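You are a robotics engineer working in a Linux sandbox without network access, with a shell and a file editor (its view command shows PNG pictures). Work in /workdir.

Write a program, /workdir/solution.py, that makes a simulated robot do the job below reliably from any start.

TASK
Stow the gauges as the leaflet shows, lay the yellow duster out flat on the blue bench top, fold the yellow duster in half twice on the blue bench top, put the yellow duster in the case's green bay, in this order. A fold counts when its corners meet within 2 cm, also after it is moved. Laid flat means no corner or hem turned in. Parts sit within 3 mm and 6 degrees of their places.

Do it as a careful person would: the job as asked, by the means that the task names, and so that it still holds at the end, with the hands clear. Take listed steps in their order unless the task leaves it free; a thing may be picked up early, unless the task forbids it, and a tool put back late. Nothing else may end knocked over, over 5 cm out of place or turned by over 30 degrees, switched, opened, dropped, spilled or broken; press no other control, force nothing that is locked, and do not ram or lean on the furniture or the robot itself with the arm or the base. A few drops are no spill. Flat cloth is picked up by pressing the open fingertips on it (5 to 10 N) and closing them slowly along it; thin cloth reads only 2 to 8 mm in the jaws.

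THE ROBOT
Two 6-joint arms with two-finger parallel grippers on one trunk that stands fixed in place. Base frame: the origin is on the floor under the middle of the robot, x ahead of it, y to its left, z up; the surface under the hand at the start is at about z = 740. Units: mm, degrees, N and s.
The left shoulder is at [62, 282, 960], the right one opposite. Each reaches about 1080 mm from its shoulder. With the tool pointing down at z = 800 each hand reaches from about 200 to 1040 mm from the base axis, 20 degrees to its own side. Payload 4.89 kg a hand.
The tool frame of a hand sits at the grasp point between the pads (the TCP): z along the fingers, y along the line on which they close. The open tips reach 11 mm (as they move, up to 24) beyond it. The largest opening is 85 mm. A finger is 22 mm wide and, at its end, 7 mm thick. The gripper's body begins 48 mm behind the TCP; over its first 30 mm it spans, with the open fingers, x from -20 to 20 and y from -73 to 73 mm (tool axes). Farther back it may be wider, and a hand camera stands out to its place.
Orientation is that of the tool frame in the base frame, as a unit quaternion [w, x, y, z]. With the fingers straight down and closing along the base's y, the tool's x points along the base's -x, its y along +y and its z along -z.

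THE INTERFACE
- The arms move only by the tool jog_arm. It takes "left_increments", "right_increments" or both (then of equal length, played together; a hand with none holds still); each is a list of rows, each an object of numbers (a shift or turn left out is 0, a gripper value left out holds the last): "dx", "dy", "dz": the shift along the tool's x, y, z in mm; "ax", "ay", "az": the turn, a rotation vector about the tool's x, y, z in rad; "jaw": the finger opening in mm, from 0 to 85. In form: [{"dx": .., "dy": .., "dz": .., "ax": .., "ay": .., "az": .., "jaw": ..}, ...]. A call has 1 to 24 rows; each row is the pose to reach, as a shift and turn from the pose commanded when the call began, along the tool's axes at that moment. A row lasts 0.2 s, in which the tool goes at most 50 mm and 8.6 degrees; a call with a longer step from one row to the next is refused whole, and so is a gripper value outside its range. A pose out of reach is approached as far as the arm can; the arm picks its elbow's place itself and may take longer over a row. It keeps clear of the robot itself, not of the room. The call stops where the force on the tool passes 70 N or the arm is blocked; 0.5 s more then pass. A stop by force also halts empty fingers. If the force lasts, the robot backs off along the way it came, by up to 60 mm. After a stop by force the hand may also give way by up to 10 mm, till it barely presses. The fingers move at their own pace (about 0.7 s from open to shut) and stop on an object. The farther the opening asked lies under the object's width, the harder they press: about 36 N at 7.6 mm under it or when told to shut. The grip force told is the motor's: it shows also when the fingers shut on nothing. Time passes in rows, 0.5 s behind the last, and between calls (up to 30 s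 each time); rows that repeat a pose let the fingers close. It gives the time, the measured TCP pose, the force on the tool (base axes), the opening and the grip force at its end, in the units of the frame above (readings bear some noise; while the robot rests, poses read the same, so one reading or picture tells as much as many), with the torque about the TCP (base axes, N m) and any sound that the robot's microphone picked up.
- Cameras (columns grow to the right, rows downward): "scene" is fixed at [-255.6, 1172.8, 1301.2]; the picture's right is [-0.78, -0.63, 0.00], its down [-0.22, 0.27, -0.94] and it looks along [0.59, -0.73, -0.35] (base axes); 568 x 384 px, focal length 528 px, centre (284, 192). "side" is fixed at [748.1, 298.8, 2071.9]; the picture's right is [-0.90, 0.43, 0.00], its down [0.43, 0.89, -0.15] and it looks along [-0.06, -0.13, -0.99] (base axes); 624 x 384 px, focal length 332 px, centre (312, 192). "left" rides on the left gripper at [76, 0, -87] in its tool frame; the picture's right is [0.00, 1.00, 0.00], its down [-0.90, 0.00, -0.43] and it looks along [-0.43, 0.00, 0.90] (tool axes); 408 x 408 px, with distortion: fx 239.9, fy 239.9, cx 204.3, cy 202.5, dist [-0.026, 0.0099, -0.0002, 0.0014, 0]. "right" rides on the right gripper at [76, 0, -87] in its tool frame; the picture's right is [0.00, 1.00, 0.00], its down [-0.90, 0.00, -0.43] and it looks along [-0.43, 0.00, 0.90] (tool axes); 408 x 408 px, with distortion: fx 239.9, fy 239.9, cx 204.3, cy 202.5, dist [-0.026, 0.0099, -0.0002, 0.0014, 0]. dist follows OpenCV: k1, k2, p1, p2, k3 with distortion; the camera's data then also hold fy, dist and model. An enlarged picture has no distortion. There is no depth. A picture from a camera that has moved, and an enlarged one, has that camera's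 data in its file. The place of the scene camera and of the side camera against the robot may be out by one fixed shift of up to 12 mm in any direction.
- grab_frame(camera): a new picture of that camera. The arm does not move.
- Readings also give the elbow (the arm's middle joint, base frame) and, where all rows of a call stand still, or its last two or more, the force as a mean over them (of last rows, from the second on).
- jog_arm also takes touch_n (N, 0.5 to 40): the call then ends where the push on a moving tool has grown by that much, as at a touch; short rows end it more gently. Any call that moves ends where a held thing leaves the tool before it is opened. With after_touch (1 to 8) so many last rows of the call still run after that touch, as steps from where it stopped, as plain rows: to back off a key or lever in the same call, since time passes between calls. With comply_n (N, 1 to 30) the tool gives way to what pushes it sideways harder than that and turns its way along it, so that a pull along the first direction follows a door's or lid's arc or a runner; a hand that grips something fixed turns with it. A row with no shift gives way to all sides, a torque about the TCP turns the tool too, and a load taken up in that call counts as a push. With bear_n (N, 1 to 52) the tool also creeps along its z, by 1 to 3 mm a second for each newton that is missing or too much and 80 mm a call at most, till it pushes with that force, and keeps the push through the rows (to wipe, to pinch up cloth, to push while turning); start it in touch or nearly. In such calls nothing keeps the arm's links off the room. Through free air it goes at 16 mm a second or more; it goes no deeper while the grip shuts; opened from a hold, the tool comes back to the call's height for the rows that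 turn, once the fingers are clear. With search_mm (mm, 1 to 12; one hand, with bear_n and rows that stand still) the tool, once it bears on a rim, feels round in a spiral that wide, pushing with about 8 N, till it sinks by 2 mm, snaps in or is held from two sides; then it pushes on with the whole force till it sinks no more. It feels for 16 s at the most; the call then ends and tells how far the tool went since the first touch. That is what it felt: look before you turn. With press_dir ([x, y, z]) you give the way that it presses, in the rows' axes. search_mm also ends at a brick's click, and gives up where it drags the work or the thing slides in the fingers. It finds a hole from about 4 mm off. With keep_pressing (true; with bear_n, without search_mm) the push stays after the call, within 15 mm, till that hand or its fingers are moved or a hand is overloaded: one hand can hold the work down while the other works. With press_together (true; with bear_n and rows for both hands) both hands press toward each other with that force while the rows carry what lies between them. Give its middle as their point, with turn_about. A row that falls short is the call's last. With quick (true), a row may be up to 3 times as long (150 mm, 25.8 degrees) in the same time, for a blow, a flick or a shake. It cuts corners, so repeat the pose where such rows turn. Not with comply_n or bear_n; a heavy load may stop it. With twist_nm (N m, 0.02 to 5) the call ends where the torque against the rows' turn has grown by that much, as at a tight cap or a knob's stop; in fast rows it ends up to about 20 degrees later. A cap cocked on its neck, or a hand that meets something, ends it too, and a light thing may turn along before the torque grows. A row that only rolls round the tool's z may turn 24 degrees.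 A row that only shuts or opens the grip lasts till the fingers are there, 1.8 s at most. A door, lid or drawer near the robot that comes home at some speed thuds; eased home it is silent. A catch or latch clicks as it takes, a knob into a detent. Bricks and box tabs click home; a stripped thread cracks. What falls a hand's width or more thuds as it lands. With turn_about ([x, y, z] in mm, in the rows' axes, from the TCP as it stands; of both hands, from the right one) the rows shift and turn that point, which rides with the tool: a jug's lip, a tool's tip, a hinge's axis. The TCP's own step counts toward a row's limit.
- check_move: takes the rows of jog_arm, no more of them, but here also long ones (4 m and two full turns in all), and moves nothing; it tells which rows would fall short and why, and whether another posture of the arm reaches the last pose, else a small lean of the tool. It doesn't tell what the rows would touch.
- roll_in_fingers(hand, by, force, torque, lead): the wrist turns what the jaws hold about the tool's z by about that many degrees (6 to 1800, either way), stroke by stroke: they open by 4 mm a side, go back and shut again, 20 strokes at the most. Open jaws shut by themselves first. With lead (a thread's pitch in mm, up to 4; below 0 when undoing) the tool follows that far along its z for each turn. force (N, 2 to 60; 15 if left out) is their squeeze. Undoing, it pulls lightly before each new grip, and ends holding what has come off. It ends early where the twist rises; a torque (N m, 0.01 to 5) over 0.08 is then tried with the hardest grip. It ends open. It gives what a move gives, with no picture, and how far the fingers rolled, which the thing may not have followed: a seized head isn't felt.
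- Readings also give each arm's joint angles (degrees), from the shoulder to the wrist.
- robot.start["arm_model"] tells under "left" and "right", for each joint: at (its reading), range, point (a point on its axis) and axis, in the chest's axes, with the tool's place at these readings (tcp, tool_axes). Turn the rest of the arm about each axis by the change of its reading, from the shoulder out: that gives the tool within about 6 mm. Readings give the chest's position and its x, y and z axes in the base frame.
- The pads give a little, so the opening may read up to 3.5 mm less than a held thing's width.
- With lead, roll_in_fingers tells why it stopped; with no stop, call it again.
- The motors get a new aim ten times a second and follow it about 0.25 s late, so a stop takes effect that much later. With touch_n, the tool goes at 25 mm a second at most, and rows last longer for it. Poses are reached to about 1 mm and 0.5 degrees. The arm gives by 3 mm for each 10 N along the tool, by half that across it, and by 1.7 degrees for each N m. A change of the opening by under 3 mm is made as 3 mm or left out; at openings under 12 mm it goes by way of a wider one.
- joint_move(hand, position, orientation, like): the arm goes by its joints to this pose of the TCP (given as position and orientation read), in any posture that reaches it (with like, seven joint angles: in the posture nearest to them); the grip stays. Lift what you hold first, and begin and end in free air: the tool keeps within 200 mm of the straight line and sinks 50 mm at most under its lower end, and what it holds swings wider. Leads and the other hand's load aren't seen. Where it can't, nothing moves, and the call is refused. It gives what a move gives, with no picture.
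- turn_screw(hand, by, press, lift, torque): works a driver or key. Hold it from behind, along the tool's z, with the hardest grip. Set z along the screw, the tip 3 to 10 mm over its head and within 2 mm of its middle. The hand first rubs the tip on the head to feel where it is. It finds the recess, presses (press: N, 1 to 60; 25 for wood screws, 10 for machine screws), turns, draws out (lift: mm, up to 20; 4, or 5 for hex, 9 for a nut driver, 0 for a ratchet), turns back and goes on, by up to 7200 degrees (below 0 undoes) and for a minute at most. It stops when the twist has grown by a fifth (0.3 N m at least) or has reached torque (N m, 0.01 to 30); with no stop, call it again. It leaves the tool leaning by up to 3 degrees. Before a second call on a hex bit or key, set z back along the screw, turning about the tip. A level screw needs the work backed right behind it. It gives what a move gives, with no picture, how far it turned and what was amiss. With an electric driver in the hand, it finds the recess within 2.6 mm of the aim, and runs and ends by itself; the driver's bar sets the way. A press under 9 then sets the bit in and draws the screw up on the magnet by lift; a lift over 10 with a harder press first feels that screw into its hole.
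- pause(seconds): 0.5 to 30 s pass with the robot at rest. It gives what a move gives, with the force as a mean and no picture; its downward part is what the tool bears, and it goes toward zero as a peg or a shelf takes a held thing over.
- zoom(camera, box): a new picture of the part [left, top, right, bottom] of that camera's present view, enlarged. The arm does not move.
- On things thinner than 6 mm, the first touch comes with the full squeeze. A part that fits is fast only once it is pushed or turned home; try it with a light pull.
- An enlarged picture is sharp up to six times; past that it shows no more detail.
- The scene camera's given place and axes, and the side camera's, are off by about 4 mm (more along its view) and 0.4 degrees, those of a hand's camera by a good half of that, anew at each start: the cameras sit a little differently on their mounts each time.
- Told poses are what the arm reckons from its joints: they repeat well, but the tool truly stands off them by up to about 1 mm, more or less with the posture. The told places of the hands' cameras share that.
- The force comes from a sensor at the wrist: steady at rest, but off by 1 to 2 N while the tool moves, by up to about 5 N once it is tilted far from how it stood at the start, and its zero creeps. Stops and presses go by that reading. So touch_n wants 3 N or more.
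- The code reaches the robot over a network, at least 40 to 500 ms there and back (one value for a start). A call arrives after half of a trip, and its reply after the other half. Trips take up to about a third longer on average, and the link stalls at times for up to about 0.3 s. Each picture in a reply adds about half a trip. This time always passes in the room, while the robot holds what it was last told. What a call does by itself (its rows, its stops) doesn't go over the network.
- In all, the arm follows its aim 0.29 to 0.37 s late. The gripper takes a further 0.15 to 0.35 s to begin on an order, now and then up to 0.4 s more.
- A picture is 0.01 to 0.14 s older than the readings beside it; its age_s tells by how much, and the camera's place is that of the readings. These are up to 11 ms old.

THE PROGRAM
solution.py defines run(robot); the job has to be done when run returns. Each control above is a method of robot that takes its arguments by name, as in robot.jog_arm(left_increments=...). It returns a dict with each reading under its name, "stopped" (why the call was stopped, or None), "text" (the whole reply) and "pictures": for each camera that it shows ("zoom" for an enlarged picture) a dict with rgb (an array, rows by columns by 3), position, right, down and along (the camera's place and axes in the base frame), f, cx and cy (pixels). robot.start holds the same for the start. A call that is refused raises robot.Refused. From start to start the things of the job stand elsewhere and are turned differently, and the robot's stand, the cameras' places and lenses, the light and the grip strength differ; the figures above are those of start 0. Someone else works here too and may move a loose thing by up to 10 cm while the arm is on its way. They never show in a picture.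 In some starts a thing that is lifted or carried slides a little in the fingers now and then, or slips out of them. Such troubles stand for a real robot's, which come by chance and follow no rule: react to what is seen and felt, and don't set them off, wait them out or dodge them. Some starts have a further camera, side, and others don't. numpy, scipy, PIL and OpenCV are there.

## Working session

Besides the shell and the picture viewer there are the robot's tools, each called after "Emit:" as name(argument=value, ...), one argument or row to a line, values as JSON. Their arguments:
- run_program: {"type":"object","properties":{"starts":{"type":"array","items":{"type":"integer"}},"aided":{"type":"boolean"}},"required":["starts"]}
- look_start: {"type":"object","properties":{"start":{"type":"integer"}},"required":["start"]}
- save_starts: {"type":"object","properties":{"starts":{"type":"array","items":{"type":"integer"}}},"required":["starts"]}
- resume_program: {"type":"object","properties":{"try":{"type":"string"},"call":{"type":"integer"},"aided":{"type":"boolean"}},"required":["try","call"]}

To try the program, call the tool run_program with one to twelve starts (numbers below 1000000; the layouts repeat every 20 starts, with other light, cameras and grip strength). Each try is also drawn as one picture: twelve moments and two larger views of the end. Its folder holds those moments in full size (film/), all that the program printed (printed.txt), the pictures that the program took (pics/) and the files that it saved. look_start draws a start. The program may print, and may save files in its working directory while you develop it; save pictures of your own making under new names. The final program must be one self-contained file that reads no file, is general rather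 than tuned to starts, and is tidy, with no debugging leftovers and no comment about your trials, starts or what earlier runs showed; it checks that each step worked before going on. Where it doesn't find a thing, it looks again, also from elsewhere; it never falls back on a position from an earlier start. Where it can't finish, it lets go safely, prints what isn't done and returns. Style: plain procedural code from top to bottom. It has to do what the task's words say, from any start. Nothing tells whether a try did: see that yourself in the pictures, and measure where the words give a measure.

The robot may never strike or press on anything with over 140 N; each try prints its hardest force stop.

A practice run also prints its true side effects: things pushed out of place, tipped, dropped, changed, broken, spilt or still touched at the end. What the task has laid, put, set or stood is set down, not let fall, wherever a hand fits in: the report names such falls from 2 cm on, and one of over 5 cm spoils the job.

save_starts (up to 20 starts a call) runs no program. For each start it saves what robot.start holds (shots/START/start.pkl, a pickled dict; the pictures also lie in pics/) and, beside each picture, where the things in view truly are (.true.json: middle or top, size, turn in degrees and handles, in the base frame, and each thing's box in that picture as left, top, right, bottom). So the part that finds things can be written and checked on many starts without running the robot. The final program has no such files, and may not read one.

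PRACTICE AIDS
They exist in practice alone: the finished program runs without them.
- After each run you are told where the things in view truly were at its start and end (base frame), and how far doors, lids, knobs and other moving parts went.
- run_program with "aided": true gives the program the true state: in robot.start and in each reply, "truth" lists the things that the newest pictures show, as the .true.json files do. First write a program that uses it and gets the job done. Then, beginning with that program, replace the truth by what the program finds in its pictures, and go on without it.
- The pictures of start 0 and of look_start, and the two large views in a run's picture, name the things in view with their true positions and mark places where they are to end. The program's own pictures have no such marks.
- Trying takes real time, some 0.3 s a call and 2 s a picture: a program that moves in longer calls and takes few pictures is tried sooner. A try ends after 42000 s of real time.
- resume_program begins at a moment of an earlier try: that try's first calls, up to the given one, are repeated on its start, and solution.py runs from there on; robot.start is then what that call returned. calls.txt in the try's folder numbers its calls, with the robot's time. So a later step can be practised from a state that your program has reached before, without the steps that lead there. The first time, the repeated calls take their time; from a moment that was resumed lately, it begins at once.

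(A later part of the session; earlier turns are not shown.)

```bash
cd /workdir && ls && wc -l src/* && cat dev/build.sh
```

```text
dev
pics
runs
shots
solution.py
src
start0
v
  225 src/10_base.py
  110 src/20_fit.py
  117 src/30_things.py
  261 src/40_survey.py
   65 src/45_room.py
  294 src/50_gauges.py
  156 src/55_fallen.py
   64 src/58_stow.py
  106 src/60_outline.py
  170 src/70_spread.py
  197 src/80_fold.py
   29 src/90_main.py
 1794 total
#!/bin/bash
cd /workdir; cat src/*.py "$@" > solution.py; python3 -c "import ast;ast.parse(open('solution.py').read())" && wc -l solution.py
```

```bash
cd /workdir && cat src/10_base.py src/90_main.py dev/dbg.py
```

```text
"""Stows the gauges in their case, spreads and folds the duster, and lays it in the case's bay."""
from itertools import product
from types import SimpleNamespace

import cv2
import numpy as np
from scipy import ndimage
from scipy.optimize import least_squares
from scipy.spatial.transform import Rotation

BENCH = 740.0
HANDS = ("left", "right")
ARM_BASE = {"left": np.array([60.0, 420.0]), "right": np.array([60.0, -420.0])}
CAMERA_AT = np.array([76.0, 0.0, -87.0])
CAMERA_AXES = np.array([[0.0, 1.0, 0.0], [-0.9035, 0.0, -0.4286], [-0.4286, 0.0, 0.9035]])
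WRIST_RANGE = {"left": (-160.0, 130.0), "right": (-105.0, 168.0)}
UP = np.array([0.0, 0.0, 1.0])


class Stuck(Exception):
    """A step of the job cannot be finished."""


# ---------------------------------------------------------------- geometry

def spin(axis, degrees):
    return Rotation.from_rotvec(np.radians(degrees) * np.asarray(axis, float)).as_matrix()


def downward(yaw=0.0, pitch=0.0, roll=0.0):
    """Tool axes with the fingers down; positive pitch swings the tips toward the camera's side."""
    return spin(UP, yaw) @ spin([0, 1, 0], pitch) @ spin([1, 0, 0], roll) @ np.diag([-1.0, 1.0, -1.0])


def heading(degrees):
    return np.array([np.cos(np.radians(degrees)), np.sin(np.radians(degrees))])


def bearing(vector):
    return float(np.degrees(np.arctan2(vector[1], vector[0])))


def wrap(degrees, period=360.0):
    return (degrees + period / 2) % period - period / 2


def at_height(xy, z):
    return np.array([xy[0], xy[1], z], float)


def length(vector):
    return float(np.linalg.norm(vector))


def unit(vector):
    return np.asarray(vector, float) / max(length(vector), 1e-9)


def angle_between(turn, other_turn):
    return float(np.degrees(Rotation.from_matrix(turn.T @ other_turn).magnitude()))


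def tip_reach(opening):
    """How far the fingertips stand beyond the TCP at this opening."""
    return np.sqrt(57.0 ** 2 - (opening / 2 - 6.0) ** 2) - 32.8


# ---------------------------------------------------------------- moving

def position(rig, hand):
    return np.array(rig.reading[hand + "_position"], float)


def axes(rig, hand):
    w, x, y, z = rig.reading[hand + "_orientation"]
    return Rotation.from_quat([x, y, z, w]).as_matrix()


def opening(rig, hand):
    return rig.reading[hand + "_grip_width"]


def gripping(rig, hand):
    return rig.reading[hand + "_grasp_force"] > 5.0


def rows_for(rig, hand, poses):
    """The poses (place, axes, jaw or None) as rows for the arm."""
    origin, frame = position(rig, hand), axes(rig, hand)
    rows = []
    for place, turn, jaw in poses:
        values = np.r_[frame.T @ (place - origin), Rotation.from_matrix(frame.T @ turn).as_rotvec()]
        rows.append(dict(zip(("dx", "dy", "dz", "ax", "ay", "az"), map(float, values))))
        if jaw is not None:
            rows[-1]["jaw"] = float(np.clip(jaw, 0, 85))
    return rows


def jog(rig, poses, **options):
    """Plays up to 24 poses a hand; tells why the call stopped, if it did."""
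    rows = {hand + "_increments": rows_for(rig, hand, series) for hand, series in poses.items()}
    rig.reading = rig.robot.jog_arm(**rows, **options)
    return rig.reading["stopped"]


def reaches(rig, hand, place, turn):
    reply = rig.robot.check_move(**{hand + "_increments": rows_for(rig, hand, [(place, turn, None)])})
    note("check", reply["text"][:90])
    return "would fall short" not in reply["text"]


def follow(rig, routes, step=42.0, **options):
    """Leads the hands together through equally many waypoints (place, axes, jaw or None)."""
    poses = {hand: [] for hand in routes}
    last = {hand: (position(rig, hand), axes(rig, hand)) for hand in routes}
    for waypoints in zip(*routes.values()):
        legs = {hand: (place - last[hand][0], Rotation.from_matrix(last[hand][1].T @ turn).as_rotvec())
                for hand, (place, turn, _) in zip(routes, waypoints)}
        count = max(int(np.ceil(max(length(shift) / step, np.degrees(length(twist)) / 7.5, 1)))
                    for shift, twist in legs.values())
        for hand, (place, turn, jaw) in zip(routes, waypoints):
            shift, twist = legs[hand]
            for share in np.arange(1, count + 1) / count:
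                poses[hand].append((last[hand][0] + share * shift,
                                    last[hand][1] @ Rotation.from_rotvec(share * twist).as_matrix(), jaw))
            last[hand] = (place, turn)
    for first in range(0, len(next(iter(poses.values()))), 24):
        part = {hand: series[first:first + 24] for hand, series in poses.items()}
        if jog(rig, part, **options):
            return rig.reading["stopped"]
        if any(length(position(rig, hand) - series[-1][0]) > 14 or angle_between(axes(rig, hand), series[-1][1]) > 6
               for hand, series in part.items()):
            return "fell short"
    return None


def move(rig, hand, place, turn=None, jaw=None, step=42.0, **options):
    turn = axes(rig, hand) if turn is None else turn
    return follow(rig, {hand: [(np.asarray(place, float), turn, jaw)]}, step, **options)


def set_jaws(rig, hands, jaw):
    return jog(rig, {hand: [(position(rig, hand), axes(rig, hand), jaw)] for hand in hands})


def settle(rig, hand, place, turn):
    """Brings the hand to the pose as closely as it will go."""
    for _ in range(3):
        if length(position(rig, hand) - place) < 0.6 and angle_between(axes(rig, hand), turn) < 0.5:
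            break
        jog(rig, {hand: [(place, turn, None)] * 2})


def other(hand):
    return HANDS[hand == "left"]


def stretch(hand, place, turn):
    """How far the arm has to reach for the pose, as a share of its length."""
    wrist = place - 242.0 * turn[:, 2]
    outward = wrist[:2] - ARM_BASE[hand]
    radial = np.sqrt(max(length(outward) ** 2 - 133.0 ** 2, 0.0))
    lean = np.arctan2(-turn[:2, 2] @ unit(outward), -turn[2, 2])
    return float(np.hypot(radial - 100.0 * np.cos(lean), wrist[2] + 100.0 * np.sin(lean) - 960.0) / 817.0)


def in_reach(hand, place, turn):
    """The place, drawn back toward the robot as far as the arm needs."""
    place = np.array(place, float)
    while stretch(hand, place, turn) > 0.97 and place[0] > 300.0:
        place[0] -= 8.0
    return place


def lift(rig, hands, z):
    """Takes those of the hands that are lower up to z."""
    routes = {}
    for hand in hands:
        here, turn = position(rig, hand), axes(rig, hand)
        if here[2] < z - 8:
            routes[hand] = [(in_reach(hand, at_height(here, top), turn), turn, None) for top in (min(here[2] + 45.0, z), z)]
    if routes:
        follow(rig, routes)


# ---------------------------------------------------------------- pictures

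def corrected(picture, fix):
    """The picture with its camera shifted and turned by fix, given in the camera's own axes."""
    frame = np.array([picture["right"], picture["down"], picture["along"]], float).T
    right, down, along = (frame @ Rotation.from_rotvec(np.radians(fix[3:])).as_matrix()).T
    return dict(picture, position=np.asarray(picture["position"]) + frame @ fix[:3],
                right=right, down=down, along=along)


def project(picture, points):
    rays = np.asarray(points, float) - picture["position"]
    depth = np.maximum(rays @ picture["along"], 1.0)
    x, y = rays @ picture["right"] / depth, rays @ picture["down"] / depth
    if picture.get("dist") is not None:
        k1, k2, p1, p2, k3 = picture["dist"]
        r2 = np.minimum(x * x + y * y, 3.0)
        scale = 1 + k1 * r2 + k2 * r2 ** 2 + k3 * r2 ** 3
        x, y = (x * scale + 2 * p1 * x * y + p2 * (r2 + 2 * x * x),
                y * scale + p1 * (r2 + 2 * y * y) + 2 * p2 * x * y)
    return np.stack([picture["cx"] + picture["f"] * x, picture["cy"] + picture.get("fy", picture["f"]) * y], -1) - 0.5


def take_frame(rig, hand):
    picture = corrected(rig.robot.grab_frame(camera=hand)["pictures"][hand], rig.camera_fix[hand])
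    return dict(picture, shut=opening(rig, hand) < 70)


def take_closeup(rig, hand, point, radius):
    """An enlarged picture of what lies within radius of the point."""
    lens = rig.lenses[hand]
    size = lens["rgb"].shape[0]
    x, y, depth = CAMERA_AXES @ (axes(rig, hand).T @ (point - position(rig, hand)) - CAMERA_AT)
    half = int(np.clip(lens["f"] * radius / depth, size / 12, size / 2))
    u = int(np.clip(lens["cx"] + lens["f"] * x / depth, half, size - half))
    v = int(np.clip(lens["cy"] + lens["f"] * y / depth, half, size - half))
    reply = rig.robot.zoom(camera=hand, box=[u - half, v - half, u + half, v + half])
    return corrected(reply["pictures"]["zoom"], rig.camera_fix[hand])


# ---------------------------------------------------------------- the job

def stand_clear(rig):
    """Sets down what the hands still hold, and takes them out of the way."""
    rig.reading = rig.robot.pause(seconds=0.5)
    busy = [hand for hand in HANDS if gripping(rig, hand)]
    if busy:
        put_down(rig, busy)
    for hand in HANDS:
        park(rig, hand)


def run(robot):
    rig = SimpleNamespace(robot=robot, reading=robot.start, camera_fix={hand: np.zeros(6) for hand in HANDS},
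                          grid=make_grid((200.0, -800.0), (1300.0, 800.0), 2.5), surveys=0, filled=[], loose=[],
                          front=0.0, leaflet=np.array([2000.0, 0.0, 0.0]))
    rig.lenses = {hand: robot.grab_frame(camera=hand)["pictures"][hand] for hand in HANDS}
    debug_start(rig)
    steps = [(find_everything, "find the case"), (stow_gauges, "stow the gauges"),
             (put_duster_away, "spread and fold the duster and put it in the bay")]
    try:
        while steps:
            steps[0][0](rig)
            steps.pop(0)
    except (Stuck, robot.Refused) as trouble:
        print(f"Not done: {'; '.join(what for _, what in steps)} ({trouble}).")
    stand_clear(rig)
    if not steps:
        print("Done: the gauges are stowed, and the duster lies folded in the bay.")
np.set_printoptions(precision=2,suppress=True,linewidth=200)
_rig=[None]
def _f(a):
    if isinstance(a,(float,np.floating)): return round(float(a),2)
    if isinstance(a,tuple): return ' '.join(str(_f(b)) for b in a)
    if isinstance(a,str) and a.startswith('stopped in'): return a[:75]
    return a
_n=[0]; _truth=[None]
class _Count:
    def __init__(s,r): s.r=r
    def __getattr__(s,k):
        v=getattr(s.r,k)
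        if k in('start','Refused'): return v
        def f(**kw):
            _n[0]+=1
            r=v(**kw)
            _truth[0]=duster_truth(r) or _truth[0]
            return r
        return f
_log=open("log.txt","w",buffering=1)
def note(*a):
    print('[%d %.0fs]'%(_n[0],_rig[0].reading['time_s']),*[_f(x) for x in a],file=_log)
def make_rig(robot):
    rig=SimpleNamespace(robot=_Count(robot),reading=robot.start,camera_fix={h:np.zeros(6) for h in HANDS},filled=[],loose=[],surveys=0,grid=make_grid((200.,-800.),(1300.,800.),2.5))
    _rig[0]=rig
    P=robot.start.get("pictures") or {}
    rig.lenses={h:(P[h] if h in P else rig.robot.grab_frame(camera=h)["pictures"][h]) for h in HANDS}
    rig.scene=P["scene"] if "scene" in P else rig.robot.grab_frame(camera="scene")["pictures"]["scene"]
    if "left_position" not in rig.reading: rig.reading=rig.robot.pause(seconds=0.5)
    return rig
def show(tag,p,*outs):
    im=cv2.resize(p['rgb'],None,fx=1.5,fy=1.5,interpolation=cv2.INTER_CUBIC)
    for o,c in zip(outs,((0,255,0),(255,255,0),(255,0,255))):
        for u,v in project(p,np.asarray(o)[:,:3]): cv2.circle(im,(int((u+.5)*1.5),int((v+.5)*1.5)),1,c,-1)
    cv2.imwrite('d%03d_%s.jpg'%(_n[0],tag),im[...,::-1])

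def duster_truth(reply):
    for t in reply.get('truth') or []:
        if 'duster' in t['name']: return t
def snap(tag,centre,radius=300):
    rig=_rig[0]; p=rig.scene; c=np.asarray(centre,float)
    u,v=project(p,c); h=p['f']*radius/((c-p['position'])@p['along'])
    H,W=p['rgb'].shape[:2]; hw=int(min(h*1.3,W/2)); hh=int(min(h*.88,H/2))
    u=int(np.clip(u,hw,W-hw)); v=int(np.clip(v,hh,H-hh))
    r=rig.robot.zoom(camera='scene',box=[u-hw,v-hh,u+hw,v+hh])
    cv2.imwrite('d%03d_%s.jpg'%(_n[0],tag),r['pictures']['zoom']['rgb'][...,::-1])
    t=duster_truth(r)
    if t: note('TRUTH',tag,{k:v for k,v in t.items() if k not in('name','box','corners')})
    return t
def handsnap(tag,hand,radius=45):
    rig=_rig[0]
    p=take_closeup(rig,hand,position(rig,hand)+axes(rig,hand)[:,2]*20,radius)
    cv2.imwrite('d%03d_%s.jpg'%(_n[0],tag),p['rgb'][...,::-1])
def show_duster(p,d):
    half=max(d.sides[0]*0.72,110); res=half/200
    g=make_grid(d.centre-half,d.centre+half,res); im=from_above(p,g,BENCH+3)[0].copy()
    def px(q): return tuple(int(round(v)) for v in cell_of(g,q[:2])[::-1])
    for q in d.outline[::5]: cv2.circle(im,px(q),0,(255,0,255),-1)
    for c in d.corners: cv2.circle(im,px(c.xy),6,(255,0,0),2)
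    cv2.imwrite('d%03d_top.jpg'%_n[0],im[::-1,::-1,::-1])
    note('duster',d.centre.round(1),d.sides.round(),d.angle,'share',d.share,'whole' if d.whole else 'CUT',len(d.corners),'FLAT' if lies_flat(d) else '',_truth[0] and (_truth[0]['lies_open'],str(np.array(_truth[0]['own_corners']).astype(int).tolist()).replace(' ','')))
def resume_rig(robot,front,case,fix,at):
    rig=make_rig(robot); rig.front=front; rig.case=np.array(case,float); rig.camera_fix['right']=np.array(fix,float); rig.duster_at=np.array(at,float)
    return rig
def debug_start(rig):
    _rig[0]=rig; rig.scene=rig.robot.start["pictures"]["scene"]; rig.robot=_Count(rig.robot); _n[0]=2
def corners_now(tag,centre=None,radius=70):
    rig=_rig[0]; p=rig.scene
    c=np.asarray(position(rig,'right') if centre is None else centre,float)
    u,v=project(p,c); h=p['f']*radius/((c-p['position'])@p['along'])
    H,W=p['rgb'].shape[:2]; hw=int(max(min(h*1.3,W/2),W/12)); hh=int(hw*H/W)
    u=int(np.clip(u,hw,W-hw)); v=int(np.clip(v,hh,H-hh))
    r=rig.robot.zoom(camera='scene',box=[u-hw,v-hh,u+hw,v+hh])
    cv2.imwrite('d%03d_%s.jpg'%(_n[0],tag),r['pictures']['zoom']['rgb'][...,::-1])
    t=duster_truth(r)
    note(tag,t and str(np.array(t['own_corners']).astype(int).tolist()).replace(' ',''),'jaws',opening(rig,'left'),opening(rig,'right'))
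def sidesnap(tag,hand,point,radius=45):
    rig=_rig[0]
    p=take_closeup(rig,hand,np.asarray(point,float),radius)
    cv2.imwrite('d%03d_%s.jpg'%(_n[0],tag),p['rgb'][...,::-1])
    t=_truth[0]
    note(tag,t and str(np.array(t['own_corners']).astype(int).tolist()).replace(' ',''),'jaws',opening(rig,'left'),opening(rig,'right'))
```

```bash
cd /workdir && cat src/20_fit.py src/30_things.py
```

```text
# ---------------------------------------------------------------- fitting edge models
# An outline is an array of rows [x, y, z, tangent x, y, z] in the frame of its thing.

def arc(radius, z, centre=(0.0, 0.0), middle=0.0, half=180.0, spacing=2.0):
    count = max(int(np.radians(2 * half) * radius / spacing), 3)
    angles = np.radians(middle + half * (2 * (np.arange(count) + 0.5) / count - 1))
    cos, sin = np.cos(angles), np.sin(angles)
    return np.stack([centre[0] + radius * cos, centre[1] + radius * sin, z + 0 * cos, -sin, cos, 0 * cos], 1)


def line(start, end, spacing=2.0):
    start, end = np.array(start, float), np.array(end, float)
    count = max(int(length(end - start) / spacing), 2)
    shares = (np.arange(count)[:, None] + 1) / (count + 1)
    return np.hstack([start + shares * (end - start), np.tile(unit(end - start), (count, 1))])


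def flanks(radius, low, high, view):
    """The two straight sides of an upright cylinder as seen from the bearing view."""
    return np.vstack([line(at_height(radius * heading(view + side), low),
                           at_height(radius * heading(view + side), high), 3.0) for side in (-88, 88)])


def placed(outline, pose):
    """The outline in the base frame, for a pose (x, y, yaw) on the bench."""
    turn = spin(UP, pose[2])
    return np.hstack([outline[:, :3] @ turn.T + at_height(pose, BENCH), outline[:, 3:] @ turn.T])


def pixels_and_normals(picture, outline):
    pixels = project(picture, outline[:, :3])
    run = project(picture, outline[:, :3] + 0.1 * outline[:, 3:]) - pixels
    return pixels, np.stack([-run[:, 1], run[:, 0]], 1) / np.maximum(np.hypot(*run.T), 1e-9)[:, None]


def pixels_per_mm(picture, point):
    return picture["f"] / ((point - picture["position"]) @ picture["along"])


def gradients(picture, blur):
    tone = cv2.GaussianBlur(np.log(picture["rgb"].astype(np.float32) + 25.0), (0, 0), blur)
    return cv2.Scharr(tone, cv2.CV_32F, 1, 0) / 32, cv2.Scharr(tone, cv2.CV_32F, 0, 1) / 32


def edge_field(picture, blur=1.1):
    """For each pixel, the doubled direction of the edge there; its size goes to one on a clear edge."""
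    gx, gy = gradients(picture, blur)
    xx, yy, xy = (gx * gx).sum(2), (gy * gy).sum(2), (gx * gy).sum(2)
    floor = max(6.0 * float(np.median(xx + yy)), (0.035 / blur) ** 2)
    return np.stack([xx - yy, 2 * xy], 2) / (xx + yy + floor)[..., None]


def match(picture, field, outline, shifts=np.zeros((1, 3))):
    """How well the outline lies on edges, from -1 to 1, for each of the shifts."""
    _, normals = pixels_and_normals(picture, outline)
    doubled = np.stack([normals[:, 0] ** 2 - normals[:, 1] ** 2, 2 * normals[:, 0] * normals[:, 1]], 1)
    pixels = project(picture, outline[None, :, :3] + shifts[:, None])
    found = cv2.remap(field, pixels.astype(np.float32), None, cv2.INTER_LINEAR)
    return (found * doubled).sum(2).mean(1)


def search(picture, field, outline_of, centre, span, spacing, yaws):
    """The best (score, pose) on a grid round the centre; outline_of(pose) gives the outline."""
    steps = np.arange(-span, span + 1e-6, spacing)
    shifts = np.stack(np.meshgrid(steps, steps, 0.0), -1).reshape(-1, 3)
    best = (-1.0, None)
    for yaw in yaws:
        scores = match(picture, field, outline_of(np.r_[centre[:2], yaw]), shifts)
        if scores.max() > best[0]:
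            best = (float(scores.max()), np.r_[centre[:2] + shifts[scores.argmax(), :2], yaw])
    return best


def nearest_edges(picture, slopes, outline, reach):
    """For each point of the outline: the edge pixel across it within reach, the normal, and a weight."""
    pixels, normals = pixels_and_normals(picture, outline)
    offsets = np.linspace(-reach, reach, 21)
    probes = (pixels[:, None] + offsets[None, :, None] * normals[:, None]).astype(np.float32)
    gx, gy = (cv2.remap(slope, probes, None, cv2.INTER_CUBIC) for slope in slopes)
    strength = np.linalg.norm(gx * normals[:, None, :1] + gy * normals[:, None, 1:], axis=2)
    inner = strength[:, 1:-1]
    peaks = inner * (inner > strength[:, :-2]) * (inner >= strength[:, 2:])
    rows, best = np.arange(len(pixels)), (peaks * np.exp(-(offsets[1:-1] / reach) ** 2)).argmax(1)
    before, top, after = (strength[rows, best + k] for k in (0, 1, 2))
    between = np.clip(0.5 * (before - after) / np.minimum(before - 2 * top + after, -1e-6), -0.5, 0.5)
    across = offsets[best + 1] + between * (offsets[1] - offsets[0])
    return pixels + across[:, None] * normals, normals, np.clip((peaks[rows, best] - 0.01) / 0.05, 0, 1)


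def refine(pictures, views_of, values, reaches=(4.0, 2.5, 1.5), stiffness=0.02):
    """Adjusts values till the (picture, outline) pairs of views_of(values) lie on their edges.

    Gives the values and the share of the outline that then lies within a pixel of an edge."""
    values = start = np.array(values, float)
    slopes = [gradients(picture, 0.8) for picture in pictures]
    for reach in reaches:
        targets = [nearest_edges(picture, slope, outline, reach)
                   for (picture, outline), slope in zip(views_of(values), slopes)]

        def misses(trial):
            return np.concatenate([((project(picture, outline[:, :3]) - edges) * normals).sum(1)
                                   for (picture, outline), (edges, normals, _) in zip(views_of(trial), targets)])

        weights = np.concatenate([weight for _, _, weight in targets])
        values = values + least_squares(
            lambda change: np.r_[misses(values + change) * weights, stiffness * (values + change - start)],
            np.zeros(len(values)), loss="cauchy", f_scale=reach / 4, max_nfev=15).x
    return values, float(np.mean((np.abs(misses(values)) < 1.0) * (weights > 0.1)))


# ---------------------------------------------------------------- the things of the job
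# The case's frame: origin on the bench under its middle, x toward the pockets, y to the left.

DECK = 22.0
CASE_HALF = np.array([170.0, 100.0])
BAY_MIDDLE = np.array([-71.5, 0.0])
BAY_HALF = 91.0
BAY_FLOOR = 10.0
BAY_WALL = 31.0
PEG_TOP = 35.0
LEAFLET_HALF = 210.0
LEAFLET_DEPTH = 195.0
LEAFLET_HEIGHT = 265.0
LEAFLET_LEAN = 0.5


def gauge(shape, radius, height, grip, tips, seats, foot):
    """grip: width in the jaws; tips: their height on it; foot: height of its underside when stowed."""
    return SimpleNamespace(shape=shape, radius=radius, height=height, grip=grip, tips=tips, seats=seats, foot=foot)


GAUGES = {
    "small plug": gauge("plug", 8.8, 44.0, 15.0, 25.0, [(147.0, 62.0)], 10.0),
    "middle plug": gauge("plug", 11.8, 44.0, 15.0, 25.0, [(147.0, 0.0)], 10.0),
    "large plug": gauge("plug", 14.8, 44.0, 15.0, 25.0, [(147.0, -62.0)], 10.0),
    "cylinder square": gauge("cylinder", 9.8, 46.0, 19.6, 22.0, [(101.0, -78.0)], 10.0),
    "vee block": gauge("vee", 22.8, 30.0, 28.0, 15.0, [(101.0, -34.0), (101.0, 34.0)], 10.0),
    "small ring": gauge("ring", 17.0, 16.0, 34.0, 3.5, [(52.0, 64.0)], DECK),
    "middle ring": gauge("ring", 20.0, 16.0, 40.0, 3.5, [(52.0, 4.0)], DECK),
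    "large ring": gauge("ring", 23.0, 16.0, 46.0, 3.5, [(52.0, -62.0)], DECK),
}
LEAFLET_STEPS = (("plug",), ("cylinder", "vee"), ("ring",))


def gauge_outline(name, view):
    """The edges of a standing gauge that show from the bearing view, in its own frame."""
    kind = GAUGES[name]
    radius = kind.radius
    if kind.shape == "ring":
        return np.vstack([arc(radius, 15.3), arc(radius - 7.45, 16.0), arc(radius - 10.0, 15.0, spacing=3.0),
                          arc(radius, 0.3, middle=view, half=55.0)])
    if kind.shape == "plug":
        return np.vstack([arc(6.0, 44.0), arc(7.5, 42.0, middle=view + 180, half=85.0, spacing=1.2),
                          flanks(7.5, 27.0, 42.0, view),
                          arc(radius, 21.2, middle=view, half=120.0 if radius > 10 else 95.0, spacing=1.2)])
    if kind.shape == "cylinder":
        return np.vstack([arc(radius, 45.0, middle=view + 180, half=88.0, spacing=1.0),
                          arc(9.4, 45.7, middle=view, half=80.0), flanks(radius, 4.0, 44.0, view),
                          arc(radius, 0.6, middle=view, half=70.0)])
    edges = []
    for side in (1, -1):
        edges += [line((-18, 14 * side, 30), (18, 14 * side, 30)),
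                  line((-18, 11.45 * side, 30), (18, 11.45 * side, 30), 3.0),
                  line((-18, 0.5 * side, 17.4), (18, 0.5 * side, 17.4), 4.0)]
        edges += [line((18 * end, 0.5 * side, 17.4), (18 * end, 11.45 * side, 30), 1.5) for end in (1, -1)]
    return np.vstack(edges)


def standing_outline(picture, name, pose, foot=0.0):
    view = bearing(picture["position"][:2] - pose[:2]) - pose[2]
    return placed(gauge_outline(name, view) + [0, 0, foot, 0, 0, 0], pose)


def case_outline(filled=()):
    """The deck's edges and those of its seats that are still empty."""
    edges = [line((170, -98, DECK), (170, 98, DECK), 3.0), line((20, -90, DECK), (20, 90, DECK), 4.0)]
    edges += [line((22, side, DECK), (168, side, DECK), 3.0) for side in (-100, 100)]
    for kind in GAUGES.values():
        for seat in kind.seats:
            if seat in filled:
                continue
            if kind.shape == "vee":
                corners = [(seat[0] + 14.4 * a, seat[1] + 18.4 * b, DECK) for a, b in ((1, 1), (1, -1), (-1, -1), (-1, 1))]
                edges += [line(corners[k - 1], corners[k]) for k in range(4)]
            elif kind.shape == "ring":
                edges.append(arc(kind.radius - 10.2, 33.5, seat, spacing=3.0))
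            else:
                edges.append(arc(kind.radius + 0.2, DECK, seat))
    return np.vstack(edges)


def on_case(rig, point):
    """A point of the case's frame in the base frame, seen from above."""
    return rig.case[:2] + spin(UP, rig.case[2])[:2, :2] @ np.asarray(point, float)


def case_corners(rig, margin=0.0):
    return np.array([on_case(rig, (CASE_HALF + margin) * signs) for signs in ((1, 1), (1, -1), (-1, -1), (-1, 1))])


def on_deck(rig):
    """The place, radius and height of each stowed gauge and each bare peg."""
    return [(on_case(rig, seat), kind.radius, kind.foot + kind.height) if seat in rig.filled
            else (on_case(rig, seat), kind.radius - 10.0, PEG_TOP)
            for kind in GAUGES.values() for seat in kind.seats if seat in rig.filled or kind.shape == "ring"]


def case_gaps(rig, xy):
    """How far each of the points lies outside the case, inside the bay, and beyond the deck's near edge."""
    local = (xy - rig.case[:2]) @ spin(UP, rig.case[2])[:2, :2]
    return (np.abs(local) - CASE_HALF).max(-1), BAY_HALF - np.abs(local - BAY_MIDDLE).max(-1), local[..., 0] - 20.0


def leaflet_corners(rig, margin):
    """The corners of the leaflet's stand and of its upper edge; its pose is the middle of its lower edge."""
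    top = LEAFLET_LEAN * LEAFLET_HEIGHT
    section = ((-margin / 2, 0.0), (LEAFLET_DEPTH + margin, 0.0), (top - margin, LEAFLET_HEIGHT + margin))
    corners = np.array([(x, side * (LEAFLET_HALF + margin), z) for x, z in section for side in (-1, 1)])
    return corners @ spin(UP, rig.leaflet[2]).T + at_height(rig.leaflet, BENCH)


def leaflet_gaps(rig, points):
    """How far each of the points is from the leaflet."""
    x, y, z = np.moveaxis((points - at_height(rig.leaflet, BENCH)) @ spin(UP, rig.leaflet[2]), -1, 0)
    return np.max([0.9 * (LEAFLET_LEAN * z - x), x - LEAFLET_DEPTH, np.abs(y) - LEAFLET_HALF, z - LEAFLET_HEIGHT], axis=0)
```

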